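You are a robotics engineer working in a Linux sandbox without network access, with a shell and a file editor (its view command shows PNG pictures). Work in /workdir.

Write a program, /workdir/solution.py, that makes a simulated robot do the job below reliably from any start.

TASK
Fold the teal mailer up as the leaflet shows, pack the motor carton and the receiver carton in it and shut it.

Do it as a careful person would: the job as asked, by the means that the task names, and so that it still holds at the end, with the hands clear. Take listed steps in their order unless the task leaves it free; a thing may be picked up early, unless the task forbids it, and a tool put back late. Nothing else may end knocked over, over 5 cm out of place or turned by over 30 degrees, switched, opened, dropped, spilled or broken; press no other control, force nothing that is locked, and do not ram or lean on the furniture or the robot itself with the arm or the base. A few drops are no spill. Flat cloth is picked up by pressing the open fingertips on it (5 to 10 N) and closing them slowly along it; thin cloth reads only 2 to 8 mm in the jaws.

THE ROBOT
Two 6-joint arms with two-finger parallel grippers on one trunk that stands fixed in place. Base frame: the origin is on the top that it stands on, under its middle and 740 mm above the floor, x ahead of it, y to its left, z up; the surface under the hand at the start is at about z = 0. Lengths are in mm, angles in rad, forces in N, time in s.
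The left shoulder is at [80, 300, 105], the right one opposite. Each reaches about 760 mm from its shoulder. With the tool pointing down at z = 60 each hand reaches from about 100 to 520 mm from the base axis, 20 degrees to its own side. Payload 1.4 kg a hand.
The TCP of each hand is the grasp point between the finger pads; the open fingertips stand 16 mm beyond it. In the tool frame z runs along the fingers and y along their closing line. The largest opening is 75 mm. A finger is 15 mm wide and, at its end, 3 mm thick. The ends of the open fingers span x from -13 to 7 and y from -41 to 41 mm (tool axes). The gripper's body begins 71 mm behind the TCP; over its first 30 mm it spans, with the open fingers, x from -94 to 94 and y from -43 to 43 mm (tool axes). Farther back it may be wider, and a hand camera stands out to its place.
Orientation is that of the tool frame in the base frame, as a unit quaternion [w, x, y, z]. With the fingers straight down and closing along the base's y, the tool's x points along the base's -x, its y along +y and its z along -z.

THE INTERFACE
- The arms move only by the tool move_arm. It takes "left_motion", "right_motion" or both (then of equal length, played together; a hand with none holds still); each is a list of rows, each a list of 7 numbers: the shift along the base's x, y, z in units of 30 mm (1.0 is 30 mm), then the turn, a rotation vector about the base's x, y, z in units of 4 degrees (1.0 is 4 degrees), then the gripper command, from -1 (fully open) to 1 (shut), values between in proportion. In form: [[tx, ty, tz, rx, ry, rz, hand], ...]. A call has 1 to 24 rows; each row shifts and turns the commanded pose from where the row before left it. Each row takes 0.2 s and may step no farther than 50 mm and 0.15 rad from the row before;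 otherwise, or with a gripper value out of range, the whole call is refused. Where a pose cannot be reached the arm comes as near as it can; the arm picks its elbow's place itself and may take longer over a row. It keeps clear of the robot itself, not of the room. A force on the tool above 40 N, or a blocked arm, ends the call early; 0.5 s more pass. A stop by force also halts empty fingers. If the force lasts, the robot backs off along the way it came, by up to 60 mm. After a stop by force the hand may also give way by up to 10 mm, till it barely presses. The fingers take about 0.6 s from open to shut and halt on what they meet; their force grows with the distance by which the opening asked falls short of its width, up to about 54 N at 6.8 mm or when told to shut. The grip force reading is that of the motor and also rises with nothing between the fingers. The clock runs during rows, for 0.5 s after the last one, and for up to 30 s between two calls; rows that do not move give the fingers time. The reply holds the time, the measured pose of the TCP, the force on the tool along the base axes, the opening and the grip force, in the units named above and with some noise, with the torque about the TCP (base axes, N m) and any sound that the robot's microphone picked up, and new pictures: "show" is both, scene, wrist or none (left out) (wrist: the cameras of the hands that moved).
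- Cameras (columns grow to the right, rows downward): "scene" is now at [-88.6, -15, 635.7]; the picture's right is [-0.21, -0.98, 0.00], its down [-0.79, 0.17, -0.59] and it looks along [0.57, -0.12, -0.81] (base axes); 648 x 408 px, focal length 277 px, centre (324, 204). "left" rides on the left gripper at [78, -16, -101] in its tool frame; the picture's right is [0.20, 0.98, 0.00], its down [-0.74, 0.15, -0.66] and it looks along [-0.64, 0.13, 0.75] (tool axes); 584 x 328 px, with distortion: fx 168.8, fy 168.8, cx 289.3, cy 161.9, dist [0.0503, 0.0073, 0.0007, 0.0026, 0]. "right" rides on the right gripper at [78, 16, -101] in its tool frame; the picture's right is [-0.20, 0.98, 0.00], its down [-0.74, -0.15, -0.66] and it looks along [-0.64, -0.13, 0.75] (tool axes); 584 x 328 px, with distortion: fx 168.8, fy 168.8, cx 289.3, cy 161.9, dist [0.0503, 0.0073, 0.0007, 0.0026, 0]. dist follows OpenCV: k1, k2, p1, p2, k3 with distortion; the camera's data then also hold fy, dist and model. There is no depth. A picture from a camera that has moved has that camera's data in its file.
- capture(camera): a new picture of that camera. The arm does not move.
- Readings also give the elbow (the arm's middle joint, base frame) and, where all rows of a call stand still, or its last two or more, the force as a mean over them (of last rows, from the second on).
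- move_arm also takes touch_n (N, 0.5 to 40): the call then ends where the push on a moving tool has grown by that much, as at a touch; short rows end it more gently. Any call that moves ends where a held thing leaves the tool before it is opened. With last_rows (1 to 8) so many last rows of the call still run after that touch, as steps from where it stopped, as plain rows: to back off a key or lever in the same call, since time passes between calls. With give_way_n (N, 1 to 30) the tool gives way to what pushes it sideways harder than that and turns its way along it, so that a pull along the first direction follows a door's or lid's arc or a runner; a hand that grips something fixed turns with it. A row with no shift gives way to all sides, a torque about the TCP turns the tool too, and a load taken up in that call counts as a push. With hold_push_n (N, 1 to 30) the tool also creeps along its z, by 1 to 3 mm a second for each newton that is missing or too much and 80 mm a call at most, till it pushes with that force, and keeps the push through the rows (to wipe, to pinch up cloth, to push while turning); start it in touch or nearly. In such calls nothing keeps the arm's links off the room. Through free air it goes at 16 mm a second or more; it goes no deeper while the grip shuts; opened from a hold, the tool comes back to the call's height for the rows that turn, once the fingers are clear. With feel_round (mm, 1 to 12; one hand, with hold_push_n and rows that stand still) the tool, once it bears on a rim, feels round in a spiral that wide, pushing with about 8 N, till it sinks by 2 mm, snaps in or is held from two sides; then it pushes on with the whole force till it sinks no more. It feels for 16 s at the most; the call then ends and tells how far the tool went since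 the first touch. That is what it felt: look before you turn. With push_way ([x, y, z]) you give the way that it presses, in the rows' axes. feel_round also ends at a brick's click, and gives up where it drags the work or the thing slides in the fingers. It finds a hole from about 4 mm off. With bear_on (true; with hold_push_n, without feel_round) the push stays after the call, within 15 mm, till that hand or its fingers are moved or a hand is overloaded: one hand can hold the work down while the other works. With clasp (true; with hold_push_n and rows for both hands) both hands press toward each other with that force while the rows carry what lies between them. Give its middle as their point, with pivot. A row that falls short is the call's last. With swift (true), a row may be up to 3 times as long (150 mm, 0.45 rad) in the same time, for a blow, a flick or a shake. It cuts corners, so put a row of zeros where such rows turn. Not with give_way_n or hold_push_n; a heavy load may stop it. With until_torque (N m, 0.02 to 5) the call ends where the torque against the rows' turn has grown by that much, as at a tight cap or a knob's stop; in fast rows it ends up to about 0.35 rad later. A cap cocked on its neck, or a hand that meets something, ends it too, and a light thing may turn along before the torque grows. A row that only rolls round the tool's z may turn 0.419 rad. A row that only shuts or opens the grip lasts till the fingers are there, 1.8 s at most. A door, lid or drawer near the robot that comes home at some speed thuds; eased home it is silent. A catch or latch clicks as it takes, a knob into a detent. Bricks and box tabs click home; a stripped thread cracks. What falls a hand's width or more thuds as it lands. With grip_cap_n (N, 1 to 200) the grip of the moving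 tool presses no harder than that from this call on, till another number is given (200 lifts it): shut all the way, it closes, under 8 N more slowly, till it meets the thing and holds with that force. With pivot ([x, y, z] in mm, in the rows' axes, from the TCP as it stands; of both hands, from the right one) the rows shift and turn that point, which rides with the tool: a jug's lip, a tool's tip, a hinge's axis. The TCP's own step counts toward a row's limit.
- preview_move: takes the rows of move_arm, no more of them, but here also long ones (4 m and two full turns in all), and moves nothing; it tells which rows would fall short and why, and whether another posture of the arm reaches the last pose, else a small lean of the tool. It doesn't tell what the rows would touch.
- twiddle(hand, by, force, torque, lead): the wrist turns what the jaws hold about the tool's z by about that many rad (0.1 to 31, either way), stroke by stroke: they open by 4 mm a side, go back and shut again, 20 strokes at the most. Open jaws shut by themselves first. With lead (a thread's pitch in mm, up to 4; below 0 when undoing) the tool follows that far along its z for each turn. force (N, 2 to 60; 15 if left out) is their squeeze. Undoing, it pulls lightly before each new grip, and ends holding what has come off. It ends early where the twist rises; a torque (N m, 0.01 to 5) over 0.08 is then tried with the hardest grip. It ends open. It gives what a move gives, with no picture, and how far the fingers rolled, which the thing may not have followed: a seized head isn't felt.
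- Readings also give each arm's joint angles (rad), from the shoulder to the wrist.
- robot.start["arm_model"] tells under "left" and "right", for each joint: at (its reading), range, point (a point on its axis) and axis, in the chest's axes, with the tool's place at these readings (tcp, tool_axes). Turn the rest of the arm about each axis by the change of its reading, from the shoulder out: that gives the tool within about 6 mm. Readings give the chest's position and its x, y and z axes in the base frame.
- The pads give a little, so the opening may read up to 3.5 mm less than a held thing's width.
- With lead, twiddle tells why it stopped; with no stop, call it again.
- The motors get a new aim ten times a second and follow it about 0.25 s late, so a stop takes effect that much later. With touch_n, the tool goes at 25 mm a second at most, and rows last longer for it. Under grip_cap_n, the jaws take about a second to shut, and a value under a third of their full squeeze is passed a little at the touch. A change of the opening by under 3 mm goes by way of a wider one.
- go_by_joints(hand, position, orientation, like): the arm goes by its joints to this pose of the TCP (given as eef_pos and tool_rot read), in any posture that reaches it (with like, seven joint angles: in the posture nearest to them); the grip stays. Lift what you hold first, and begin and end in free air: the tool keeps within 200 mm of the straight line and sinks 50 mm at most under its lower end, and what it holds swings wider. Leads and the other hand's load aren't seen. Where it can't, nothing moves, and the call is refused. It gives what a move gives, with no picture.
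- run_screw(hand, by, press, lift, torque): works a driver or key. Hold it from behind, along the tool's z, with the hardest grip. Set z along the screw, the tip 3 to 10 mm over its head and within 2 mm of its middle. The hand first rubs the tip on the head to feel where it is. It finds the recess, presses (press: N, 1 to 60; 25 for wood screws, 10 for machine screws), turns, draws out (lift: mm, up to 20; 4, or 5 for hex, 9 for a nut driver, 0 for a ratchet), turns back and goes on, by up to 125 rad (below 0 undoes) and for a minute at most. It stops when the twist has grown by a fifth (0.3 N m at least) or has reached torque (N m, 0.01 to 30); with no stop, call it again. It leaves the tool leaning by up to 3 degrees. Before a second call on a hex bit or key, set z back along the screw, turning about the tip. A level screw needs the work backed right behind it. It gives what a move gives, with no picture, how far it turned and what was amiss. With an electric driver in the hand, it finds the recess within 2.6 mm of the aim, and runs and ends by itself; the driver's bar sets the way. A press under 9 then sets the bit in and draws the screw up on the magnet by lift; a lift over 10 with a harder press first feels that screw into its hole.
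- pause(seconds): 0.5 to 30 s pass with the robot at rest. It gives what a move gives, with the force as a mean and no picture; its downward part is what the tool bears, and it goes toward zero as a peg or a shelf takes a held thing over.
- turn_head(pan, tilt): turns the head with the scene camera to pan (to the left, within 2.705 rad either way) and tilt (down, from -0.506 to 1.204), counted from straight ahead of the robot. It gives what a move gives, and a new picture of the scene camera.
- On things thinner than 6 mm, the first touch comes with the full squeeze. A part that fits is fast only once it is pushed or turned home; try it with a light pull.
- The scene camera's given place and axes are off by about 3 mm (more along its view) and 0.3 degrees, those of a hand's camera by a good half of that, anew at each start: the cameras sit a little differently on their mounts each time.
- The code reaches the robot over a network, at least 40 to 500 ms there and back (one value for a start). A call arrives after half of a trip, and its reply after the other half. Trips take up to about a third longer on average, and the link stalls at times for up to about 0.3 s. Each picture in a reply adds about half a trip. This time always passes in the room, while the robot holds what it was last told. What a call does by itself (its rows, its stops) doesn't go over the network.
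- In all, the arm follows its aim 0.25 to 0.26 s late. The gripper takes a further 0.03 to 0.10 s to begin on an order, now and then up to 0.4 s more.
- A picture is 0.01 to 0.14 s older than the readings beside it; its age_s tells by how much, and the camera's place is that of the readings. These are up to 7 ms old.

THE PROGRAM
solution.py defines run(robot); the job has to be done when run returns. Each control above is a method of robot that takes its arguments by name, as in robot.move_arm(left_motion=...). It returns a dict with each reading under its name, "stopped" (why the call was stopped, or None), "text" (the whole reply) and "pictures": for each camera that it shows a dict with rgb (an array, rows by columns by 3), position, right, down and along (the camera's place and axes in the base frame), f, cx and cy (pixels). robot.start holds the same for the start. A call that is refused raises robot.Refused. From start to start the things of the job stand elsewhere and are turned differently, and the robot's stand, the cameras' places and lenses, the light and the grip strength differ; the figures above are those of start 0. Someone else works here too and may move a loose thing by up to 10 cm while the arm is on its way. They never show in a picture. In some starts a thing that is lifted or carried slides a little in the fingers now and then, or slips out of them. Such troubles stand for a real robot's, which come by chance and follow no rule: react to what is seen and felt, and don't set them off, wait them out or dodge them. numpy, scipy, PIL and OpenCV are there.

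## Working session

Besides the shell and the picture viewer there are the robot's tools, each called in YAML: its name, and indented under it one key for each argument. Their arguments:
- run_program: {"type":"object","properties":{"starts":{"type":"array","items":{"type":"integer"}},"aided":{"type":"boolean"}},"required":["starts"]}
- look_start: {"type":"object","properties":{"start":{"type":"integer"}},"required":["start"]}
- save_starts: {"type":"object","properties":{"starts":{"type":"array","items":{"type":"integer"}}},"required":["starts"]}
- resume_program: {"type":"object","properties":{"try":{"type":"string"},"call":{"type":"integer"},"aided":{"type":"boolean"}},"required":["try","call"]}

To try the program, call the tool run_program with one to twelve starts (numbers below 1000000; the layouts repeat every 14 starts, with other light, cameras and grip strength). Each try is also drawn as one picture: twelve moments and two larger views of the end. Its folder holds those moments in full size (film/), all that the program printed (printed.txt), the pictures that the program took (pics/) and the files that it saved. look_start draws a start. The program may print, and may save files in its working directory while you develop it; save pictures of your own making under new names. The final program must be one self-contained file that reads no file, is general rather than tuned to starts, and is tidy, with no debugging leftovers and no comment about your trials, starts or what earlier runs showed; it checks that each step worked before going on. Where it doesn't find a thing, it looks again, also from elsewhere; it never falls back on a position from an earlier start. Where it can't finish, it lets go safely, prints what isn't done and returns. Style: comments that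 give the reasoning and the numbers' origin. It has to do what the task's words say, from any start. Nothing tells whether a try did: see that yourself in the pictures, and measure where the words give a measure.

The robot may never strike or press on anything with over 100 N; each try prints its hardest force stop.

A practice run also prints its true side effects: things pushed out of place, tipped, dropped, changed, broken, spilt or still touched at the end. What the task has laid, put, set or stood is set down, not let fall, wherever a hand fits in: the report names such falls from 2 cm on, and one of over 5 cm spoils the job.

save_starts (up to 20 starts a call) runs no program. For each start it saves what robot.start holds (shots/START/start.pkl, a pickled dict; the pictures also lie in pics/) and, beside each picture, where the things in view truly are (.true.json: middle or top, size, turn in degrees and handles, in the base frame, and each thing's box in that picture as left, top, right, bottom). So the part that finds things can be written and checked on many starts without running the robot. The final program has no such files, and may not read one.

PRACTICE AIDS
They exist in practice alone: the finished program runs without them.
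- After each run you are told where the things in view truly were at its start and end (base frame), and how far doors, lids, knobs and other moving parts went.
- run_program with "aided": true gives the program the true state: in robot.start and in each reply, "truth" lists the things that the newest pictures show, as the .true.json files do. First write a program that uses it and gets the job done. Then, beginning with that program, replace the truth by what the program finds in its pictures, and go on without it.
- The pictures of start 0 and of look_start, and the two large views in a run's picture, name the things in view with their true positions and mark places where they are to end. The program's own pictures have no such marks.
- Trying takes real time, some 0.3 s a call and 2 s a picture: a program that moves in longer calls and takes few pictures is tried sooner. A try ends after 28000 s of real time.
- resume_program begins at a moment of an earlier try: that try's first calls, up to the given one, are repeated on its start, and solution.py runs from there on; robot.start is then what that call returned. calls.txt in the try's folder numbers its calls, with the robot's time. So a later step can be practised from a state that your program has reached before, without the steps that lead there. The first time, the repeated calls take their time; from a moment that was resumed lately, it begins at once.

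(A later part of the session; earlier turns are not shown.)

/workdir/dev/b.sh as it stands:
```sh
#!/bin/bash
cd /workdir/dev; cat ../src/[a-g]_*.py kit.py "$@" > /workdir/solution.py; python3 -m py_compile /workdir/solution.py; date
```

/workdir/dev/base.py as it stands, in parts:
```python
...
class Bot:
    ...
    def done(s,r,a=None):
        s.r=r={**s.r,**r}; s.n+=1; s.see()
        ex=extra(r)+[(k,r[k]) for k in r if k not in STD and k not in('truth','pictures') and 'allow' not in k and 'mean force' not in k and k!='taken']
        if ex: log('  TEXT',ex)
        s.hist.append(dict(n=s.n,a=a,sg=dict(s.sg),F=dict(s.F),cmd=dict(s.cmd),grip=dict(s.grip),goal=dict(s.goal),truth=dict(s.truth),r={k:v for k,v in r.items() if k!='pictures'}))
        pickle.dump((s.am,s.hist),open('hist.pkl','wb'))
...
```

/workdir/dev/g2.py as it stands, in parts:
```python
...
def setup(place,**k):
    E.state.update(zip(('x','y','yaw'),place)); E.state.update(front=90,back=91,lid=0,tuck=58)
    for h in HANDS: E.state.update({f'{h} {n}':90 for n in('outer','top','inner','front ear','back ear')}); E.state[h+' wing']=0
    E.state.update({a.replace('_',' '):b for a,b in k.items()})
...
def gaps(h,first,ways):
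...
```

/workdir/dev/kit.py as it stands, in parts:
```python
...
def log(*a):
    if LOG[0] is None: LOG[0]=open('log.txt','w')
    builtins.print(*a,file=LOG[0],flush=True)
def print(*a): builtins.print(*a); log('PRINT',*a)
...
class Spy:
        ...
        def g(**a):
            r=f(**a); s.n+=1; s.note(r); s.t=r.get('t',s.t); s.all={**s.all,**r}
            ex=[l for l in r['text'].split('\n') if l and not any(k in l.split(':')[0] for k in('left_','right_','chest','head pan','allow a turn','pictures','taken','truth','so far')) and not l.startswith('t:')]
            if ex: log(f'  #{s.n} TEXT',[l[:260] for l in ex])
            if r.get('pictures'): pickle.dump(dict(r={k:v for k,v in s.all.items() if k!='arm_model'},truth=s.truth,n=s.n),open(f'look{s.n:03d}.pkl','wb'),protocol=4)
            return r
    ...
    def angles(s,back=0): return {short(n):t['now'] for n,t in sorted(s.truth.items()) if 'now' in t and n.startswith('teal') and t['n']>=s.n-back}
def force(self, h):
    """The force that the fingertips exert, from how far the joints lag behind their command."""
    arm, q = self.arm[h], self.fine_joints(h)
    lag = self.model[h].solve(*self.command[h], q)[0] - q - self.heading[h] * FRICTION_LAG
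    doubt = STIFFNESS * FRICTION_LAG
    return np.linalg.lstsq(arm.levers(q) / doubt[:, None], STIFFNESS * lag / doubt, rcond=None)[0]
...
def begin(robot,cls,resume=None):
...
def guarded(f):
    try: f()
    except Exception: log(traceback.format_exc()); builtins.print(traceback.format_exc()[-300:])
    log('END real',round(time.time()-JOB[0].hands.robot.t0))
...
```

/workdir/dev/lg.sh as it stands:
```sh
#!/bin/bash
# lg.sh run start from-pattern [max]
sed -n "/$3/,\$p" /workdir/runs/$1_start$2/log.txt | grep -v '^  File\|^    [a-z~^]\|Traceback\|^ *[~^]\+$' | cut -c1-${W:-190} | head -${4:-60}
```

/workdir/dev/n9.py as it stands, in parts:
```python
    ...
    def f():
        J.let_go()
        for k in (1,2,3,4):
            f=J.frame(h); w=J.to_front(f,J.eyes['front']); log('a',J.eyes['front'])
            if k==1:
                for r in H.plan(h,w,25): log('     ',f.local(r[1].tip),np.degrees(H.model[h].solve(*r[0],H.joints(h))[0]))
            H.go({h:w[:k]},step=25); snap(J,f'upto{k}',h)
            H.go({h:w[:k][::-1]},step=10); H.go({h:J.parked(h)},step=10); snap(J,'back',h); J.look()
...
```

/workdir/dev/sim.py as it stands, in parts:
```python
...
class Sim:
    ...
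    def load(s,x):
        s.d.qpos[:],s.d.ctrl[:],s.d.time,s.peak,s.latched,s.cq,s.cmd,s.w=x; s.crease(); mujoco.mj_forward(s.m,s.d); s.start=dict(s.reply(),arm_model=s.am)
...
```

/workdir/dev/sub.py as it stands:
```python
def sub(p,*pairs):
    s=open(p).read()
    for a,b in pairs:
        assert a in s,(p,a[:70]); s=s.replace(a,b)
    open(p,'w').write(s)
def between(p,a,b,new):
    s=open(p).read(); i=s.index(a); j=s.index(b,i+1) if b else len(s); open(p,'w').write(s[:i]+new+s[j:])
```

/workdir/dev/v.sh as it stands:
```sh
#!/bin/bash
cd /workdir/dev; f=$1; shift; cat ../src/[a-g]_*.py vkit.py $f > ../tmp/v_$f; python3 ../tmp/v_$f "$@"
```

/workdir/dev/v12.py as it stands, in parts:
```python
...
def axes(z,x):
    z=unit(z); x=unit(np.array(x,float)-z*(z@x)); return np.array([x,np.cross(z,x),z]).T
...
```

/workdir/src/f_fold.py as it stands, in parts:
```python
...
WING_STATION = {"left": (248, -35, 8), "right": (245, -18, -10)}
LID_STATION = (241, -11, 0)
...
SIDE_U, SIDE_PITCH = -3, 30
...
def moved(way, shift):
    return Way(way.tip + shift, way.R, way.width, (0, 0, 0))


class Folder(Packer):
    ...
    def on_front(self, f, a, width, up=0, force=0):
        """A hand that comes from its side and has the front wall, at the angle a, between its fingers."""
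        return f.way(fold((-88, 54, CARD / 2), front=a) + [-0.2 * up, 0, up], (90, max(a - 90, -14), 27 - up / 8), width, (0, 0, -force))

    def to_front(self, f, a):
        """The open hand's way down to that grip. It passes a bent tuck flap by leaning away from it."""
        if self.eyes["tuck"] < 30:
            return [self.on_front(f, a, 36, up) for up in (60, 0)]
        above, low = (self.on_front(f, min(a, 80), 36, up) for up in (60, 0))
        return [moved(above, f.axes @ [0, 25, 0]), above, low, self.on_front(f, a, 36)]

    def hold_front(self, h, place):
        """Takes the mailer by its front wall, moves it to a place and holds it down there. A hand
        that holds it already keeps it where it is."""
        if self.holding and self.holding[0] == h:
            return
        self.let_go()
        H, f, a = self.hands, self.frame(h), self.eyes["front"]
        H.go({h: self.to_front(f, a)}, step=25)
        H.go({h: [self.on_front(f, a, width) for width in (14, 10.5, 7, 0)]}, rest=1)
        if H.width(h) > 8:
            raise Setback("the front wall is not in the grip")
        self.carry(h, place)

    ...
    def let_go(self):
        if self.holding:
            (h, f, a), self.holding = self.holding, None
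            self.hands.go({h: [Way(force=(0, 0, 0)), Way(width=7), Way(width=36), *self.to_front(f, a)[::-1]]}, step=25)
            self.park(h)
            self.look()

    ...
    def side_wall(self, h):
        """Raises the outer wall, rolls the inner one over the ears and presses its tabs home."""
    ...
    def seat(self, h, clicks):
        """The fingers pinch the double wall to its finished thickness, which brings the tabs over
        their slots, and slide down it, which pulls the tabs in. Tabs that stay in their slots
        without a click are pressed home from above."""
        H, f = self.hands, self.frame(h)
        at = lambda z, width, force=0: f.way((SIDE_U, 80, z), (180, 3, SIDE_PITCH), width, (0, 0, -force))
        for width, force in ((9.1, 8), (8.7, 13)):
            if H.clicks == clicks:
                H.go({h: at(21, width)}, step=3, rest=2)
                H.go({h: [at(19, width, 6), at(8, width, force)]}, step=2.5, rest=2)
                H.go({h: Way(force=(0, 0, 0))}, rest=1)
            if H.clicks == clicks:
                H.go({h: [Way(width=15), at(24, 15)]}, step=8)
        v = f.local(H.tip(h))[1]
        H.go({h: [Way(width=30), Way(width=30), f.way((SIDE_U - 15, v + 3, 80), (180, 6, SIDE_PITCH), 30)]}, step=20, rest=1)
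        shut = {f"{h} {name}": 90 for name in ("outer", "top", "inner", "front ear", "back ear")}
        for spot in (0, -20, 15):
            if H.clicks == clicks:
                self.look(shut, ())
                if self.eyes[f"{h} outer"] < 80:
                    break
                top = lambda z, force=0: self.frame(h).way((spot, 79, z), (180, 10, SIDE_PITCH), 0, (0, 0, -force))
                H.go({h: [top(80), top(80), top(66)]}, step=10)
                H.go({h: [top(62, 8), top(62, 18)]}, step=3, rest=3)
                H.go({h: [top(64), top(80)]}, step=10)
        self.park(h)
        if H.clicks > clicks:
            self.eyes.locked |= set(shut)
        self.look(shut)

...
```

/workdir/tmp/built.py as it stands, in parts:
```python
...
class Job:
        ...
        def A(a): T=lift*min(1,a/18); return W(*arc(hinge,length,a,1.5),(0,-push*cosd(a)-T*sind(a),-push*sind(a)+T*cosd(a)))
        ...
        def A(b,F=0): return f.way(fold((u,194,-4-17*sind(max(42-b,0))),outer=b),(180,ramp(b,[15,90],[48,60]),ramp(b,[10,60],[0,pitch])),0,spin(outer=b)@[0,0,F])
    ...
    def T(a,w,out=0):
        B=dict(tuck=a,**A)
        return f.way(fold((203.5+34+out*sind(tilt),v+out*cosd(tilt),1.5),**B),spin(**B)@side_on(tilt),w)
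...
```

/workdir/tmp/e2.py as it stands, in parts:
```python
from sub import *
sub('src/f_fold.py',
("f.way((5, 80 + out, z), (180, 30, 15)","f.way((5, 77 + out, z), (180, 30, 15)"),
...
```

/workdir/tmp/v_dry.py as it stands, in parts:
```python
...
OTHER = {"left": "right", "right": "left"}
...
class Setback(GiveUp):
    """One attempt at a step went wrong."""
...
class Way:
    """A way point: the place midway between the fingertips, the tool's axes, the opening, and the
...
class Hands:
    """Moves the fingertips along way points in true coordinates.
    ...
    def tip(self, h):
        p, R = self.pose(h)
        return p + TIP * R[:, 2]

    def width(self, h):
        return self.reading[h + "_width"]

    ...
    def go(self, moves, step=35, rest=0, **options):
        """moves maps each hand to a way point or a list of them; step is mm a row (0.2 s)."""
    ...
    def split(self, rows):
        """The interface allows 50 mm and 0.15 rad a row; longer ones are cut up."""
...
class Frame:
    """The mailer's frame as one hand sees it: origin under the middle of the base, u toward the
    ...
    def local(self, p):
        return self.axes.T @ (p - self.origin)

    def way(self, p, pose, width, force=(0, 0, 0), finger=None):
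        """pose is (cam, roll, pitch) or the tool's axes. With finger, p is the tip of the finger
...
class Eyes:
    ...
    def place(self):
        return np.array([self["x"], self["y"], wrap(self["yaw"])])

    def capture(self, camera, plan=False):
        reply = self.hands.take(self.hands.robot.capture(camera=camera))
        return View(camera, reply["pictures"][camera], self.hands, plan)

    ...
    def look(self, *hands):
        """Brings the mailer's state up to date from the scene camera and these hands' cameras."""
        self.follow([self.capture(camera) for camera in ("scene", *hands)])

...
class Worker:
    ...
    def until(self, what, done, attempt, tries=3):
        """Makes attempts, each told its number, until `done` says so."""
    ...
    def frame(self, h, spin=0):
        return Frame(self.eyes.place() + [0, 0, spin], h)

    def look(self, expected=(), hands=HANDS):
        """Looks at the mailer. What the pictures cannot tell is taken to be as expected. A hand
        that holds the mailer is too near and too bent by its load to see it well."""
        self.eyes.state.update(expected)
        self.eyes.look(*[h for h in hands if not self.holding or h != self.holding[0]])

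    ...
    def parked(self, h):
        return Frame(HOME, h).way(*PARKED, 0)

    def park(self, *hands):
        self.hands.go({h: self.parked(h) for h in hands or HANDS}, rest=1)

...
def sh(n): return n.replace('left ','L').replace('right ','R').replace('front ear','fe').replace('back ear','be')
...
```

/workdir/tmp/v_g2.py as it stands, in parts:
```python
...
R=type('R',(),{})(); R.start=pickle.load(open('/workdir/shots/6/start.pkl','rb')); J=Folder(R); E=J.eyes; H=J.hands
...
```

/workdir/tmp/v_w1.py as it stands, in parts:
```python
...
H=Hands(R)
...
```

resume_program:
  try: "073_start119"
  call: 309
  aided: true

```text
start 119: the program ran to its end; ended at 661 s after 37 calls; force stops 0; side effects: none; picture: runs/076_start119/film.png
truly, at the start (base frame, mm): teal mailer middle [168.0, -59.0, 2.0], turned 61.0 degrees; motor carton middle [264.0, -241.0, 10.0], turned -136.0 degrees; teal mailer inside top [164.0, -58.0, 3.0], turned 61.0 degrees; receiver carton middle [101.0, 179.0, 9.0], turned 1.0 degrees; teal mailer right inner wall middle [255.0, 99.0, 2.0], turned to -0.0 degrees (shut 90.0, open 0.0); teal mailer left front ear middle [187.0, -186.0, 2.0], turned to -0.0 degrees (shut 90.0, open 0.0); teal mailer front wall middle [237.0, -98.0, 2.0], turned to 0.0 degrees (shut 90.0, open 0.0); teal mailer right wall top middle [239.0, 70.0, 2.0], turned to -0.0 degrees (shut 90.0, open 0.0); teal mailer right outer wall middle [223.0, 40.0, 2.0], turned to -0.0 degrees (shut 90.0, open 0.0); teal mailer right front ear middle [285.0, -8.0, 2.0], turned to -0.0 degrees (shut 90.0, open 0.0); teal mailer left outer wall middle [113.0, -159.0, 2.0], turned to -0.0 degrees (shut 90.0, open 0.0); teal mailer left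 wall top middle [96.0, -189.0, 2.0], turned to -0.0 degrees (shut 90.0, open 0.0); new propeller middle [242.0, -585.0, 17.0], turned 90.0 degrees; teal mailer left inner wall middle [80.0, -218.0, 2.0], turned to -0.0 degrees (shut 90.0, open 0.0); propeller block middle [242.0, -585.0, 9.0], turned 90.0 degrees; teal mailer right back ear middle [148.0, 67.0, 2.0], turned to 0.0 degrees (shut 90.0, open 0.0)
truly, at the end (base frame, mm): teal mailer middle [255.0, -54.0, 2.0], turned -83.0 degrees; motor carton middle [260.0, -93.0, 13.0], turned -172.0 degrees; teal mailer inside top [259.0, -53.0, 3.0], turned -83.0 degrees; receiver carton middle [254.0, -31.0, 12.0], turned 8.0 degrees; teal mailer right wall top middle [265.0, -133.0, 63.0], turned to 83.0 degrees (shut 90.0, open 0.0); teal mailer right lid wing middle [314.0, -142.0, 110.0], turned to 0.1 degrees (shut 90.0, open 0.0); teal mailer right outer wall middle [265.0, -137.0, 32.0], turned to 89.6 degrees (shut 90.0, open 0.0); teal mailer right inner wall middle [264.0, -130.0, 34.0], turned to 96.2 degrees (shut 90.0, open 0.0); teal mailer left wall top middle [246.0, 26.0, 63.0], turned to 86.6 degrees (shut 90.0, open 0.0); teal mailer left lid wing middle [272.0, 20.0, 110.0], turned to 92.3 degrees (shut 90.0, open 0.0); teal mailer left outer wall middle [245.0, 29.0, 32.0], turned to 89.6 degrees (shut 90.0, open 0.0); teal mailer left inner wall middle [246.0, 22.0, 33.0], turned to 92.7 degrees (shut 90.0, open 0.0); teal mailer front wall middle [207.0, -60.0, 32.0], turned to 91.2 degrees (shut 90.0, open 0.0); teal mailer tuck flap middle [280.0, -51.0, 173.0], turned to 53.7 degrees (shut 90.0, open 0.0); teal mailer lid middle [302.0, -48.0, 110.0], turned to -0.8 degrees (shut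 90.0, open 0.0); teal mailer back wall middle [303.0, -48.0, 32.0], turned to 91.2 degrees (shut 90.0, open 0.0)
truly, parts that move: teal mailer right inner wall turns from 90 (shut) to 0 (open) degrees: -0 at the start, -0 to 96.2 on the way, 96.2 at the end; teal mailer left front ear turns from 90 (shut) to 0 (open) degrees: -0 at the start, -0 to -0 on the way, -0 at the end; teal mailer front wall turns from 90 (shut) to 0 (open) degrees: 0 at the start, 0 to 91.3 on the way, 91.2 at the end; teal mailer right wall top turns from 90 (shut) to 0 (open) degrees: -0 at the start, -0 to 83.1 on the way, 83 at the end; teal mailer right outer wall turns from 90 (shut) to 0 (open) degrees: -0 at the start, -0 to 89.6 on the way, 89.6 at the end; teal mailer right front ear turns from 90 (shut) to 0 (open) degrees: -0 at the start, -0 to -0 on the way, -0 at the end; teal mailer left outer wall turns from 90 (shut) to 0 (open) degrees: -0 at the start, -0 to 89.6 on the way, 89.6 at the end; teal mailer left wall top turns from 90 (shut) to 0 (open) degrees: -0 at the start, -0 to 86.6 on the way, 86.6 at the end
```

```bash
cd /workdir && W=210 dev/lg.sh 076 119 'let_go' 50
```

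```text
#314 t614 let_go [243. -41.   8.] err [-0.3  0.4 -0.4] tilt 0 back=91(-2) front=91(-1) Linner=97(-7) Lwing=93(-0) Louter=90(+0) Ltop=82(+8) Rinner=96(-6) Router=90(+0) Rtop=83(+7) tuck=54(+0) M(-0,-36,13,1) R(1
a 89.90193303927404
      [ -0.8 236.8 109. ] [ 17.1 -16.1 119.9  72.9  70.5 -14.1]
      [ -8.2 219.3 108. ] [ 24.4 -17.6 120.7  70.2  72.7 -12. ]
      [-15.7 201.7 107. ] [ 31.6 -18.4 121.1  67.6  75.3 -10.1]
      [-23.1 184.2 106. ] [ 38.7 -18.5 121.2  65.1  78.2  -8.7]
      [-30.6 166.7 105. ] [ 45.5 -16.7 119.5  62.8  81.3  -7.7]
      [-38.  149.1 103.9] [ 51.8 -15.4 118.8  60.8  84.5  -7.3]
      [-45.4 131.6 102.9] [ 57.6 -13.7 117.8  58.9  87.7  -8.2]
      [-52.9 114.1 101.9] [ 62.9 -11.6 116.6  57.3  90.8  -9. ]
      [-60.3  96.5 100.9] [ 67.7  -9.1 115.   55.7  93.7 -10.3]
      [-67.8  79.   99.9] [ 72.   -6.4 113.3  54.4  96.5 -12.2]
      [-67.8  66.5  99.9] [ 72.5  -3.7 110.8  54.2  96.6 -11.1]
      [-67.8  54.   99.9] [ 72.9  -1.  108.3  54.1  96.8 -10.7]
      [-63.8  54.   79.9] [ 71.3  -3.9 116.3  46.5  94.8 -12.5]
      [-59.8  54.   59.9] [ 70.2  -5.1 122.6  38.8  93.7 -13.7]
      [-55.8  54.   39.9] [ 69.   -5.6 128.7  30.9  92.5 -14.9]
      [-52.4  54.   40.2] [ 65.2  -3.2 125.5  34.2  86.4 -16. ]
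      [-49.1  54.   40.5] [ 61.5  -1.5 123.5  36.3  80.6 -17.3]
   snap#316 upto1 [243. -41.   8.] 0 [-68.7  78.4  98.4] goal [-67.5  79.9  99.9] F [0. 0. 1.] w 36.0 front=90.9 Lwing=92.6 lid=-1.0 tuck=53.7
   snap#319 back [243. -41.   8.] 0 [  6.3 253.8 109.3] goal [  8.2 254.7 110. ] F [1. 1. 2.] w 0.0 front=90.9 Lwing=92.6 lid=-1.0 tuck=53.7
#322 t623 f [243. -41.   8.] err [-0.3  0.3 -0.4] tilt 0  M(-0,-36,13,1) R(1,24,12,1)
a 91.23856977930387
   snap#324 upto2 [243. -41.   8.] 0 [-67.7  54.   99.9] goal [-67.6  54.8  99.9] F [ 0. -0.  1.] w 36.0 front=90.9 Lwing=92.6 lid=-1.0 tuck=53.7
   snap#327 back [243. -41.   8.] 0 [  5.4 254.3 109.4] goal [  8.2 254.7 110. ] F [1. 1. 2.] w 0.0 front=90.9 Lwing=92.6 lid=-1.0 tuck=53.7
#330 t634 f [243. -41.   8.] err [-0.4  0.2 -0.4] tilt 0  M(-0,-36,13,1) R(1,24,12,1)
a 92.02293980397269
   snap#332 upto3 [255. -54.   7.] 0 [-64.2  53.5  62.3] goal [-67.   68.1  39.9] F [  2.  -4. -10.] w 36.0 front=91.3 Lwing=92.5 lid=-1.0 tuck=53.7
   snap#335 back [252. -49.   7.] 0 [ -6.1 264.1 108.8] goal [ -4.2 263.9 110. ] F [0. 0. 1.] w 0.0 front=91.3 Lwing=92.5 lid=-1.0 tuck=53.7
#338 t647 f [252. -49.   7.] err [-0.7 -0.4 -0.9] tilt 0  M(-2,-39,13,1) R(1,23,12,1)
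a 90.96977144758547
   snap#340 upto4 [264. -62.   6.] 0 [-59.8  56.8  47.1] goal [-59.8  67.7  40.5] F [ 0.  1. -0.] w 36.0 front=91.2 Lwing=92.4 lid=-0.9 tuck=53.7
   snap#343 back [255. -54.   7.] 0 [ -8.5 268.7 109. ] goal [ -6.5 269.2 110. ] F [0. 1. 2.] w 0.0 front=91.2 Lwing=92.3 lid=-0.8 tuck=53.7
#346 t660 f [255. -54.   7.] err [-0.1 -0.4 -0.5] tilt 0 Linner=93(-3) Ltop=87(+3) M(0,-39,13,1) R(2,23,12,1)
END real 64
```

```bash
cd /workdir && PYTHONPATH=dev python3 - <<'E'
from sub import *
p='src/f_fold.py'
sub(p,
('''        if self.eyes["tuck"] < 30:
            return [self.on_front(f, a, 36, up) for up in (60, 0)]
        above, low = (self.on_front(f, min(a, 80), 36, up) for up in (60, 0))
        return [moved(above, f.axes @ [0, 25, 0]), above, low, self.on_front(f, a, 36)]
''','''        lean, out = (76, 25) if self.eyes["tuck"] > 30 else (a, 0)
        above, low = (Way(self.on_front(f, a, 36, up).tip, self.on_front(f, lean, 36, up).R, 36) for up in (60, 0))
        return [moved(above, f.axes @ [0, out, 0]), above, low, self.on_front(f, a, 36)]
'''),
('''        H.go({h: self.to_front(f, a)}, step=25)
''','''        H.go({h: self.to_front(f, a)[:2]}, step=25)
        H.go({h: self.to_front(f, a)[2:]}, step=12)
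'''),
('''        if H.width(h) > 8:
            raise Setback("the front wall''','''        if not 1 < H.width(h) < 8:
            raise Setback("the front wall'''),
('''*self.to_front(f, a)[::-1]]}, step=25)''','''*self.to_front(f, a)[::-1]]}, step=18)'''),
)
E
head -19 dev/g2.py > dev/g3.py; cat >> dev/g3.py <<'E'
for h,place,k in(('right',LID_STATION,{}),('right',WING_STATION['left'],{}),('left',WING_STATION['left'],dict(left_wing=90)),('left',WING_STATION['right'],dict(left_wing=90,right_wing=90)),('left',(235,-5,-14),dict(left_wing=90,right_wing=90))):
    setup(place,**k); f=J.frame(h); print(h,place,[(g[0][0],g[1]) for g in gaps(h,J.parked(h),J.to_front(f,90))])
E
sed -i '/^if __name__/,+3d' dev/g3.py; tail -5 dev/g3.py | cut -c1-80; dev/v.sh g3.py x
grep -h "w [0-9.]* " runs/07[02]_*/log.txt | grep "lean_front" | awk '{for(i=1;i<NF;i++) if($i=="w" && $(i+1)>0) print $(i+1)}' | sort -n | uniq -c | tr '\n' ' '
```

```text
            q=H.arm[h].solve(g.tip-TIP*g.R[:,2],g.R,q)[0]; B=body(H.arm[h],q,g.w
            for nm,(p,rr) in B.items():
                p=np.vstack([line(p[i-1],p[i],6) for i in range(len(p))])
for h,place,k in(('right',LID_STATION,{}),('right',WING_STATION['left'],{}),('le
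    setup(place,**k); f=J.frame(h); print(h,place,[(g[0][0],g[1]) for g in gaps(
      1 2.6       1 2.7       2 2.8 Traceback (most recent call last):
  File "/workdir/dev/../tmp/v_g3.py", line 1715, in <module>
    setup(place,**k); f=J.frame(h); print(h,place,[(g[0][0],g[1]) for g in gaps(h,J.parked(h),J.to_front(f,90))])
                                                                           ~~~~^^^^^^^^^^^^^^^^^^^^^^^^^^^^^^^^
TypeError: 'NoneType' object is not iterable
```

```bash
cd /workdir && head -22 dev/g2.py > dev/g3.py; cat >> dev/g3.py <<'E'
for h,place,k in(('right',LID_STATION,{}),('right',WING_STATION['left'],{}),('left',WING_STATION['left'],dict(left_wing=90)),('left',WING_STATION['right'],dict(left_wing=90,right_wing=90)),('left',(235,-5,-14),dict(left_wing=90,right_wing=90))):
    setup(place,**k); f=J.frame(h); print(h,place,[(g[0][0],g[1]) for g in gaps(h,J.parked(h),J.to_front(f,90))])
E
dev/v.sh g3.py x; python3 - <<'E'
import glob,pickle,re,collections
C=collections.Counter()
for d in glob.glob('/workdir/runs/07[023]_*'):
    for l in open(d+'/log.txt'):
        m=re.match(r'#(\d+) t\d+ carry',l)
        if m:
            r=pickle.load(open(f'{d}/look{int(m[1]):03d}.pkl','rb'))['r']; h='left' if 'right' in r['pictures'] else 'right'; C[r[h+'_width']]+=1
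print(sorted(C.items()))
E
```

```text
right (241, -11, 0) [(23, 43), (41, 59), (33, 52), (16, 63)]
right (248, -35, 8) [(27, 54), (41, 60), (33, 61), (16, 75)]
left (248, -35, 8) [(19, 50), (33, 75), (26, 57), (4, 66)]
left (245, -18, -10) [(29, 12), (33, 31), (26, 25), (4, 58)]
left (235, -5, -14) [(28, -3), (33, 13), (26, 10), (4, 48)]
[(0.0, 19), (2.2, 1), (2.4, 7), (2.5, 41), (2.6, 42), (2.7, 23)]
```

```bash
cd /workdir && cat > dev/n8.py <<'E'
def snap(J,tag,h):
    H=J.hands; R=H.robot; R.capture(camera='scene'); A=R.angles(); F=Frame(R.place()+J.eyes.state['d0'],h)
    log(f'   snap#{R.n} {tag}',R.place(),R.truth['teal mailer']['tilt'],F.local(H.tip(h)),'F',(F.axes.T@H.force(h)).round(),'w',H.width(h),H.reading[h+'_grip_force'],' '.join(f'{sh(n)}={a:.1f}' for n,a in A.items() if n in KEYS),'sum',round(sum(A.get(k,0) for k in KEYS),1))
KEYS=[]
def seat(J,h,clicks):
    H,f=J.hands,J.frame(h)
    at = lambda z, width, force=0: f.way((SIDE_U, 80, z), (180, 3, SIDE_PITCH), width, (0, 0, -force))
    for width,force in((11.2,8),(10.3,8),(9.6,8),(9.1,8),(8.7,13),(5,0),(9.1,8),(8.7,13)):
        if H.clicks>clicks: break
        H.go({h: at(21, width)}, step=3, rest=2); snap(J,f'pinch{width}',h)
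        if force:
            H.go({h: [at(19, width, 6), at(8, width, force)]}, step=2.5, rest=2)
            H.go({h: Way(force=(0, 0, 0))}, rest=1); snap(J,'slid',h)
            H.go({h: [Way(width=15), at(24, 15)]}, step=8); snap(J,'open',h)
def run(robot):
    J=begin(robot,Folder); H=J.hands
    if not 'right inner' in J.eyes.locked:
        KEYS.extend(['right inner','right top','right outer']); Folder.seat=seat; guarded(lambda:J.side_wall('right'))
    else:
        KEYS.extend(['front'])
        def f():
            for h in ('left','right','left','right','left'):
                J.hold_front(h,WING_STATION[OTHER[h]]); snap(J,'held',h)
        guarded(f)
E
dev/b.sh n8.py
```

```text
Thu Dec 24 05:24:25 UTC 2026
```

resume_program:
  try: "073_start119"
  call: 309
  aided: true

```text
start 119: the program ran to its end; ended at 714 s after 60 calls; force stops 0; side effects: spares box front is still touched; spares box left inner is still touched; picture: runs/077_start119/film.png
truly, at the start (base frame, mm): teal mailer middle [168.0, -59.0, 2.0], turned 61.0 degrees; motor carton middle [264.0, -241.0, 10.0], turned -136.0 degrees; teal mailer inside top [164.0, -58.0, 3.0], turned 61.0 degrees; receiver carton middle [101.0, 179.0, 9.0], turned 1.0 degrees; teal mailer right inner wall middle [255.0, 99.0, 2.0], turned to -0.0 degrees (shut 90.0, open 0.0); teal mailer left front ear middle [187.0, -186.0, 2.0], turned to -0.0 degrees (shut 90.0, open 0.0); teal mailer front wall middle [237.0, -98.0, 2.0], turned to 0.0 degrees (shut 90.0, open 0.0); teal mailer right wall top middle [239.0, 70.0, 2.0], turned to -0.0 degrees (shut 90.0, open 0.0); teal mailer right outer wall middle [223.0, 40.0, 2.0], turned to -0.0 degrees (shut 90.0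, open 0.0); teal mailer right front ear middle [285.0, -8.0, 2.0], turned to -0.0 degrees (shut 90.0, open 0.0); teal mailer left outer wall middle [113.0, -159.0, 2.0], turned to -0.0 degrees (shut 90.0, open 0.0); teal mailer left wall top middle [96.0, -189.0, 2.0], turned to -0.0 degrees (shut 90.0, open 0.0); new propeller middle [242.0, -585.0, 17.0], turned 90.0 degrees; teal mailer left inner wall middle [80.0, -218.0, 2.0], turned to -0.0 degrees (shut 90.0, open 0.0); propeller block middle [242.0, -585.0, 9.0], turned 90.0 degrees; teal mailer right back ear middle [148.0, 67.0, 2.0], turned to 0.0 degrees (shut 90.0, open 0.0)
truly, at the end (base frame, mm): teal mailer middle [241.0, -21.0, 2.0], turned -100.0 degrees; motor carton middle [233.0, -60.0, 13.0], turned 169.0 degrees; teal mailer inside top [245.0, -22.0, 3.0], turned -100.0 degrees; receiver carton middle [247.0, 2.0, 12.0], turned -10.0 degrees; teal mailer left front ear middle [227.0, 63.0, 30.0], turned to 89.4 degrees (shut 90.0, open 0.0); teal mailer left wall top middle [254.0, 58.0, 63.0], turned to 83.1 degrees (shut 90.0, open 0.0); teal mailer left inner wall middle [254.0, 54.0, 34.0], turned to 96.2 degrees (shut 90.0, open 0.0); teal mailer left outer wall middle [255.0, 61.0, 32.0], turned to 89.6 degrees (shut 90.0, open 0.0); teal mailer front wall middle [193.0, -13.0, 32.0], turned to 90.4 degrees (shut 90.0, open 0.0); teal mailer left lid wing middle [277.0, 45.0, 109.0], turned to 92.0 degrees (shut 90.0, open 0.0); teal mailer back wall middle [288.0, -29.0, 32.0], turned to 91.2 degrees (shut 90.0, open 0.0); teal mailer lid middle [287.0, -29.0, 110.0], turned to -0.3 degrees (shut 90.0, open 0.0); teal mailer right inner wall middle [228.0, -96.0, 34.0], turned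 to 95.3 degrees (shut 90.0, open 0.0); teal mailer right wall top middle [227.0, -100.0, 63.0], turned to 84.0 degrees (shut 90.0, open 0.0); teal mailer tuck flap middle [264.0, -25.0, 173.0], turned to 53.7 degrees (shut 90.0, open 0.0); teal mailer right outer wall middle [226.0, -103.0, 33.0], turned to 89.6 degrees (shut 90.0, open 0.0)
truly, parts that move: teal mailer right inner wall turns from 90 (shut) to 0 (open) degrees: -0 at the start, -0 to 96.2 on the way, 95.3 at the end; teal mailer left front ear turns from 90 (shut) to 0 (open) degrees: -0 at the start, -0 to 89.4 on the way, 89.4 at the end; teal mailer front wall turns from 90 (shut) to 0 (open) degrees: 0 at the start, 0 to 91.3 on the way, 90.4 at the end; teal mailer right wall top turns from 90 (shut) to 0 (open) degrees: -0 at the start, -0 to 84 on the way, 84 at the end; teal mailer right outer wall turns from 90 (shut) to 0 (open) degrees: -0 at the start, -0 to 89.6 on the way, 89.6 at the end; teal mailer right front ear turns from 90 (shut) to 0 (open) degrees: -0 at the start, -0 to -0 on the way, -0 at the end; teal mailer left outer wall turns from 90 (shut) to 0 (open) degrees: -0 at the start, -0 to 89.6 on the way, 89.6 at the end; teal mailer left wall top turns from 90 (shut) to 0 (open) degrees: -0 at the start, -0 to 83.1 on the way, 83.1 at the end
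```

resume_program:
  try: "073_start124"
  call: 179
  aided: true

```text
start 124: the program ran to its end; ended at 522 s after 38 calls; force stops 0; side effects: spares box front is still touched; picture: runs/078_start124/film.png
truly, at the start (base frame, mm): teal mailer middle [149.0, -77.0, 2.0], turned 98.0 degrees; motor carton middle [210.0, -409.0, 10.0], turned -162.0 degrees; teal mailer inside top [145.0, -77.0, 3.0], turned 98.0 degrees; receiver carton middle [193.0, 229.0, 9.0], turned 131.0 degrees; new propeller middle [192.0, -635.0, 17.0], turned 90.0 degrees; propeller block middle [192.0, -635.0, 9.0], turned 90.0 degrees; scrap tray middle [52.0, -620.0, 11.0], turned 90.0 degrees; teal mailer left inner wall middle [173.0, -256.0, 2.0], turned to -0.0 degrees (shut 90.0, open 0.0); teal mailer left wall top middle [168.0, -224.0, 2.0], turned to -0.0 degrees (shut 90.0, open 0.0); wire guard middle [87.0, -850.0, 93.0], turned 90.0 degrees; teal mailer right front ear middle [213.0, 34.0, 2.0], turned to -0.0 degrees (shut 90.0, open 0.0); teal mailer right inner wall middle [125.0, 102.0, 2.0], turned to -0.0 degrees (shut 90.0, open 0.0); teal mailer left outer wall middle [164.0, -190.0, 2.0], turned to -0.0 degrees (shut 90.0, open 0.0); teal mailer right wall top middle [130.0, 70.0, 2.0], turned to -0.0 degrees (shut 90.0, open 0.0); teal mailer left back ear middle [85.0, -188.0, 2.0], turned to 0.0 degrees (shut 90.0, open 0.0); teal mailer right outer wall middle [134.0, 36.0, 2.0], turned to -0.0 degrees (shut 90.0, open 0.0)
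truly, at the end (base frame, mm): teal mailer middle [254.0, -17.0, 2.0], turned -78.0 degrees; motor carton middle [210.0, -409.0, 10.0], turned -162.0 degrees; receiver carton middle [248.0, 288.0, 9.0], turned -130.0 degrees; teal mailer right inner wall middle [269.0, -92.0, 34.0], turned to 95.5 degrees (shut 90.0, open 0.0); teal mailer right outer wall middle [271.0, -99.0, 32.0], turned to 89.6 degrees (shut 90.0, open 0.0); teal mailer right front ear middle [243.0, -101.0, 30.0], turned to 89.4 degrees (shut 90.0, open 0.0); teal mailer right wall top middle [270.0, -96.0, 63.0], turned to 83.8 degrees (shut 90.0, open 0.0); teal mailer right back ear middle [299.0, -89.0, 32.0], turned to 89.4 degrees (shut 90.0, open 0.0); teal mailer left wall top middle [237.0, 61.0, 63.0], turned to 82.1 degrees (shut 90.0, open 0.0); teal mailer left inner wall middle [238.0, 57.0, 34.0], turned to 97.1 degrees (shut 90.0, open 0.0); teal mailer left outer wall middle [236.0, 64.0, 32.0], turned to 89.6 degrees (shut 90.0, open 0.0); teal mailer front wall middle [206.0, -27.0, 32.0], turned to 90.4 degrees (shut 90.0, open 0.0); teal mailer left back ear middle [266.0, 67.0, 32.0], turned to 89.4 degrees (shut 90.0, open 0.0); teal mailer right lid wing middle [328.0, -98.0, 110.0], turned to 0.2 degrees (shut 90.0, open 0.0); teal mailer back wall middle [304.0, -7.0, 32.0], turned to 85.8 degrees (shut 90.0, open 0.0); teal mailer left lid wing middle [289.0, 86.0, 110.0], turned to 1.1 degrees (shut 90.0, open 0.0)
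truly, parts that move: teal mailer left inner wall turns from 90 (shut) to 0 (open) degrees: -0 at the start, -0 to 97.4 on the way, 97.1 at the end; teal mailer left wall top turns from 90 (shut) to 0 (open) degrees: -0 at the start, -0 to 82.1 on the way, 82.1 at the end; teal mailer right front ear turns from 90 (shut) to 0 (open) degrees: -0 at the start, -0 to 90.1 on the way, 89.4 at the end; teal mailer right inner wall turns from 90 (shut) to 0 (open) degrees: -0 at the start, -0 to 109.3 on the way, 95.5 at the end; teal mailer left outer wall turns from 90 (shut) to 0 (open) degrees: -0 at the start, -0 to 89.6 on the way, 89.6 at the end; teal mailer right wall top turns from 90 (shut) to 0 (open) degrees: -0 at the start, -0 to 98 on the way, 83.8 at the end; teal mailer left back ear turns from 90 (shut) to 0 (open) degrees: 0 at the start, 0 to 89.4 on the way, 89.4 at the end; teal mailer right outer wall turns from 90 (shut) to 0 (open) degrees: -0 at the start, -0 to 90.4 on the way, 89.6 at the end
```

```bash
cd /workdir && W=150 dev/lg.sh 077 119 'let_go' 30;  W=170 dev/lg.sh 078 124 'side_wall' 30
```

```text
#314 t614 let_go [243. -41.   8.] err [-0.5  0.6 -0.3] tilt 0 back=91(-2) front=91(-1) Linner=97(-7) Lwing=93(-0) Louter=90(+0) Ltop=82(+8) Rinner=96(
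#320 t627 carry [242. -21. -10.] err [-0.8 -0.9 -0.2] tilt 0 Lfe=89(+1) lid=-1(+6) M(-1,-37,13,2) R(1,25,12,2)
   snap#321 held [242. -21. -10.] 0 [-46.7  55.   37.7] F [ 0.  1. -8.] w 2.5 55.1 front=90.6 sum 90.6
#326 t635 let_go [242. -20. -10.] err [ 0.3 -0.3 -0.8] tilt 0  M(1,-37,13,2) R(2,24,12,1)
#332 t649 carry [242. -38.   8.] err [-1.   0.3 -0.2] tilt 0  M(-0,-37,13,2) R(1,24,12,1)
   snap#333 held [242. -38.   8.] 0 [-47.3  56.7  40.1] F [  1.  -1. -11.] w 2.5 54.9 front=91.1 sum 91.1
#338 t657 let_go [242. -40.   8.] err [-1.1  0.8 -0.3] tilt 0 lid=-1(+3) M(-0,-36,13,2) R(1,25,12,1)
#344 t671 carry [240. -20. -10.] err [ 0.  -0.7 -0.6] tilt 0  M(2,-37,13,2) R(3,24,12,1)
   snap#345 held [240. -20. -10.] 0 [-45.9  54.5  37.5] F [ 0.  1. -7.] w 2.5 55.0 front=90.6 sum 90.6
#350 t679 let_go [241. -20. -11.] err [0.  0.6 0. ] tilt 0  M(1,-36,13,2) R(2,24,12,1)
#356 t692 carry [241. -40.   8.] err [-0.4  2.1 -0.1] tilt 0  M(2,-37,13,2) R(3,24,12,1)
   snap#357 held [241. -40.   8.] 0 [-46.3  55.9  40.3] F [  1.  -1. -11.] w 2.5 54.8 front=91.3 sum 91.3
#362 t700 let_go [241. -40.   8.] err [-0.2 -0.1 -0. ] tilt 0  M(2,-37,13,2) R(3,24,12,1)
#368 t713 carry [241. -21. -10.] err [-0.6 -0.8 -0.4] tilt 0  M(-1,-40,13,-1) R(2,24,12,0)
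   snap#369 held [241. -21. -10.] 0 [-46.7  54.8  37.4] F [-0.  1. -7.] w 2.5 55.1 front=90.4 sum 90.4
END real 189
#195 t485 side_wall [254. -14.  12.] err [ 0.3 -1.5  0.4] tilt 0 Rinner=6(-1) Router=84(+4) Rtop=7(-7)
  #203 TEXT ['stopped in row 6 (right hand): the held thing left the tool; the commanded pose is now the measured one']
   snap#205 pinch11.2 [253. -17.  12.] 0 [-4.  77.8 19.3] F [0. 1. 1.] w 11.5 0.7 Rinner=108.5 Router=89.9 Rtop=70.2 sum 268.6
   snap#208 slid [253. -17.  12.] 0 [-8.6 77.1  4.4] F [1. 1. 1.] w 11.5 0.3 Rinner=109.3 Router=89.9 Rtop=69.3 sum 268.5
   snap#210 open [253. -17.  12.] 0 [-4.1 77.7 23.4] F [ 1.  0. -0.] w 15.5 0.1 Rinner=109.1 Router=89.9 Rtop=69.5 sum 268.5
   snap#212 pinch10.3 [253. -17.  12.] 0 [-3.6 78.1 18.7] F [-0.  0.  1.] w 10.5 2.4 Rinner=107.7 Router=89.9 Rtop=72.1 sum 269.7
  #213 TEXT ['heard: click']
   snap#215 slid [253. -17.  12.] 0 [-5.1 78.3  4.6] F [0. 0. 1.] w 10.2 2.0 Rinner=96.0 Router=89.6 Rtop=84.3 sum 269.9
   snap#217 open [254. -17.  12.] 0 [-0.9 78.4 23.7] F [-1.  0.  1.] w 15.2 0.0 Rinner=95.5 Router=89.6 Rtop=83.8 sum 268.9
END real 188
```

```bash
cd /workdir && python3 - <<'E'
import glob,re,collections
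C=collections.Counter()
for d in sorted(glob.glob('/workdir/runs/07[023]_*')):
    n=None
    for l in open(d+'/log.txt'):
        m=re.match(r'#(\d+) t\d+ side_wall',l)
        if m: n=int(m[1])
        m=re.match(r' +#(\d+) TEXT.*click',l)
        if m and d.split('/')[-1][:3]=='073': C[int(m[1])-n]+=1
print(sorted(C.items()))
E
PYTHONPATH=dev python3 - <<'E'
from sub import *
p='src/f_fold.py'
sub(p,('((9.1, 8), (8.7, 13)):','((9.1, 8), (10.1, 8), (8.7, 13), (9.7, 10), (10.4, 8)):'))
E
cat > dev/n8.py <<'E'
def snap(J,tag,h):
    H=J.hands; R=H.robot; R.capture(camera='scene'); A=R.angles(); F=Frame(R.place()+J.eyes.state['d0'],h)
    log(f'   snap#{R.n} {tag}',R.place(),R.truth['teal mailer']['tilt'],F.local(H.tip(h)).round(),'F',(F.axes.T@H.force(h)).round(),'w',H.width(h),' '.join(f'{sh(n)}={a:.0f}' for n,a in A.items() if n in KEYS))
KEYS=['right inner','right top','right outer','right front ear','right back ear']
def run(robot):
    J=begin(robot,Folder); H=J.hands; old=Folder.seat; done=[]; oldgo=Hands.go
    def seat(J,h,clicks):
        if done: return old(J,h,clicks)
        done.append(1); log('SABOTAGE'); f=J.frame(h); v=f.local(H.tip(h))[1]
        H.go({h:[Way(width=45,force=(0,0,0)),Way(width=45),f.way((SIDE_U-15,v+3,85),(180,6,SIDE_PITCH),45)]},step=20,rest=1)
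        J.park(h); J.look({f"{h} {name}": 90 for name in ("outer", "top", "inner", "front ear", "back ear")})
    def go(s,moves,step=35,rest=0,**k):
        f=inspect.stack()[1]; oldgo(s,moves,step,rest,**k)
        if done and f.function in('seat','side_wall','raise_sprung_side'): snap(J,f'{f.function}:{f.lineno}',list(moves)[-1])
    Folder.seat=seat; Hands.go=go
    guarded(lambda:J.until('side',lambda:'right inner' in J.eyes.locked,lambda n:J.side_wall('right'),2))
E
dev/b.sh n8.py
```

```text
[(8, 2), (9, 14), (10, 3), (13, 2), (15, 1), (18, 1)]
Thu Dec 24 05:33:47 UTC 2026
```

resume_program:
  try: "073_start124"
  call: 179
  aided: true

```text
start 124: the program ran to its end; ended at 547 s after 54 calls; force stops 0; side effects: spares box front is still touched; picture: runs/079_start124/film.png
truly, at the start (base frame, mm): teal mailer middle [149.0, -77.0, 2.0], turned 98.0 degrees; motor carton middle [210.0, -409.0, 10.0], turned -162.0 degrees; teal mailer inside top [145.0, -77.0, 3.0], turned 98.0 degrees; receiver carton middle [193.0, 229.0, 9.0], turned 131.0 degrees; new propeller middle [192.0, -635.0, 17.0], turned 90.0 degrees; propeller block middle [192.0, -635.0, 9.0], turned 90.0 degrees; scrap tray middle [52.0, -620.0, 11.0], turned 90.0 degrees; teal mailer left inner wall middle [173.0, -256.0, 2.0], turned to -0.0 degrees (shut 90.0, open 0.0); teal mailer left wall top middle [168.0, -224.0, 2.0], turned to -0.0 degrees (shut 90.0, open 0.0); wire guard middle [87.0, -850.0, 93.0], turned 90.0 degrees; teal mailer right front ear middle [213.0, 34.0, 2.0], turned to -0.0 degrees (shut 90.0, open 0.0); teal mailer right inner wall middle [125.0, 102.0, 2.0], turned to -0.0 degrees (shut 90.0, open 0.0); teal mailer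 left outer wall middle [164.0, -190.0, 2.0], turned to -0.0 degrees (shut 90.0, open 0.0); teal mailer right wall top middle [130.0, 70.0, 2.0], turned to -0.0 degrees (shut 90.0, open 0.0); teal mailer left back ear middle [85.0, -188.0, 2.0], turned to 0.0 degrees (shut 90.0, open 0.0); teal mailer right outer wall middle [134.0, 36.0, 2.0], turned to -0.0 degrees (shut 90.0, open 0.0)
truly, at the end (base frame, mm): teal mailer middle [255.0, -19.0, 2.0], turned -78.0 degrees; motor carton middle [210.0, -409.0, 10.0], turned -162.0 degrees; receiver carton middle [248.0, 288.0, 9.0], turned -130.0 degrees; teal mailer left wall top middle [238.0, 59.0, 63.0], turned to 82.1 degrees (shut 90.0, open 0.0); teal mailer left inner wall middle [239.0, 55.0, 34.0], turned to 97.1 degrees (shut 90.0, open 0.0); teal mailer left outer wall middle [237.0, 62.0, 32.0], turned to 89.6 degrees (shut 90.0, open 0.0); teal mailer front wall middle [207.0, -30.0, 32.0], turned to 90.3 degrees (shut 90.0, open 0.0); teal mailer left back ear middle [266.0, 65.0, 31.0], turned to 89.4 degrees (shut 90.0, open 0.0); teal mailer left lid wing middle [285.0, 84.0, 110.0], turned to 1.1 degrees (shut 90.0, open 0.0); teal mailer back wall middle [304.0, -9.0, 32.0], turned to 88.1 degrees (shut 90.0, open 0.0); teal mailer lid middle [306.0, -8.0, 110.0], turned to 0.8 degrees (shut 90.0, open 0.0); teal mailer right front ear middle [245.0, -104.0, 30.0], turned to 89.4 degrees (shut 90.0, open 0.0); teal mailer right inner wall middle [271.0, -94.0, 34.0], turned to 98.4 degrees (shut 90.0, open 0.0); teal mailer right wall top middle [272.0, -98.0, 63.0], turned to 80.9 degrees (shut 90.0, open 0.0); teal mailer right outer wall middle [273.0, -101.0, 32.0], turned to 89.6 degrees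 (shut 90.0, open 0.0); teal mailer right back ear middle [300.0, -92.0, 31.0], turned to 89.4 degrees (shut 90.0, open 0.0)
truly, parts that move: teal mailer left inner wall turns from 90 (shut) to 0 (open) degrees: -0 at the start, -0 to 97.4 on the way, 97.1 at the end; teal mailer left wall top turns from 90 (shut) to 0 (open) degrees: -0 at the start, -0 to 82.1 on the way, 82.1 at the end; teal mailer right front ear turns from 90 (shut) to 0 (open) degrees: -0 at the start, -0 to 90.1 on the way, 89.4 at the end; teal mailer right inner wall turns from 90 (shut) to 0 (open) degrees: -0 at the start, -0 to 108.6 on the way, 98.4 at the end; teal mailer left outer wall turns from 90 (shut) to 0 (open) degrees: -0 at the start, -0 to 89.6 on the way, 89.6 at the end; teal mailer right wall top turns from 90 (shut) to 0 (open) degrees: -0 at the start, -0 to 98.1 on the way, 80.9 at the end; teal mailer left back ear turns from 90 (shut) to 0 (open) degrees: 0 at the start, 0 to 89.4 on the way, 89.4 at the end; teal mailer right outer wall turns from 90 (shut) to 0 (open) degrees: -0 at the start, -0 to 90.4 on the way, 89.6 at the end
```

```bash
cd /workdir && W=150 dev/lg.sh 079 124 'SABOT' 36
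```

```text
SABOTAGE
   snap#204 seat:1797 [255. -16.  13.] 0 [-21.  76.  83.] F [ 0. -0.  1.] w 45.0 Rbe=88 Rfe=87 Rinner=31 Router=63 Rtop=65
#207 t508 seat [255. -16.  13.] err [ 0.  -1.2 -0.9] tilt 0 Rinner=28(+58) Router=51(+6) Rtop=56(-59)
   WRONG Rinner Rtop
   snap#209 raise_sprung_side:1403 [255. -16.  13.] 0 [ -8. 105.  68.] F [  7. -11.  -6.] w 74.7 Rbe=88 Rfe=86 Rinner=28 Router=51 Rtop=56
   snap#211 raise_sprung_side:1404 [255. -16.  13.] 0 [-7. 71. 83.] F [  9. -16.  -9.] w 75.0 Rbe=88 Rfe=89 Rinner=28 Router=82 Rtop=56
#212 t516 side_wall [255. -16.  13.] err [ 0.  -1.4 -0.9] tilt 0 Router=82(+5)
   WRONG Rinner Rtop
   snap#214 side_wall:1435 [255. -16.  13.] 0 [-15.  69.  52.] F [ 4. -7. -7.] w 51.1 Rbe=90 Rfe=89 Rinner=30 Router=84 Rtop=66
   snap#216 side_wall:1435 [255. -16.  13.] 0 [-15.  66.  42.] F [  4.  -5. -10.] w 52.4 Rbe=91 Rfe=89 Rinner=48 Router=79 Rtop=69
   snap#218 side_wall:1435 [255. -16.  13.] 0 [-14.  67.  30.] F [ 3. -2. -7.] w 48.0 Rbe=89 Rfe=89 Rinner=56 Router=86 Rtop=77
   snap#220 side_wall:1435 [255. -16.  13.] 0 [-14.  71.  18.] F [ 1.  0. -2.] w 40.3 Rbe=89 Rfe=89 Rinner=57 Router=89 Rtop=96
   snap#222 side_wall:1435 [255. -16.  13.] 0 [-12.  72.  13.] F [ 1.  1. -1.] w 31.6 Rbe=89 Rfe=89 Rinner=62 Router=89 Rtop=98
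   snap#224 seat:1446 [255. -19.  12.] 0 [-10.  78.  16.] F [1. 1. 2.] w 10.5 Rbe=90 Rfe=90 Rinner=109 Router=90 Rtop=70
  #225 TEXT ['heard: click']
   snap#226 seat:1447 [255. -19.  12.] 0 [-11.  78.  12.] F [  4.  -1. -15.] w 9.9 Rbe=89 Rfe=89 Rinner=100 Router=90 Rtop=81
   snap#228 seat:1448 [255. -19.  12.] 0 [-10.  78.  12.] F [ 5. -1. -7.] w 9.6 Rbe=89 Rfe=89 Rinner=100 Router=90 Rtop=81
   snap#230 seat:1452 [255. -19.  12.] 0 [-20.  84.  78.] F [0. 0. 1.] w 29.8 Rbe=89 Rfe=89 Rinner=98 Router=90 Rtop=81
#233 t546 seat [255. -19.  12.] err [ 0.4 -2.1  0.2] tilt 0 Rfe=89(+1) Rinner=98(-8) Router=90(+0) Rtop=81(+9)
END real 289
```

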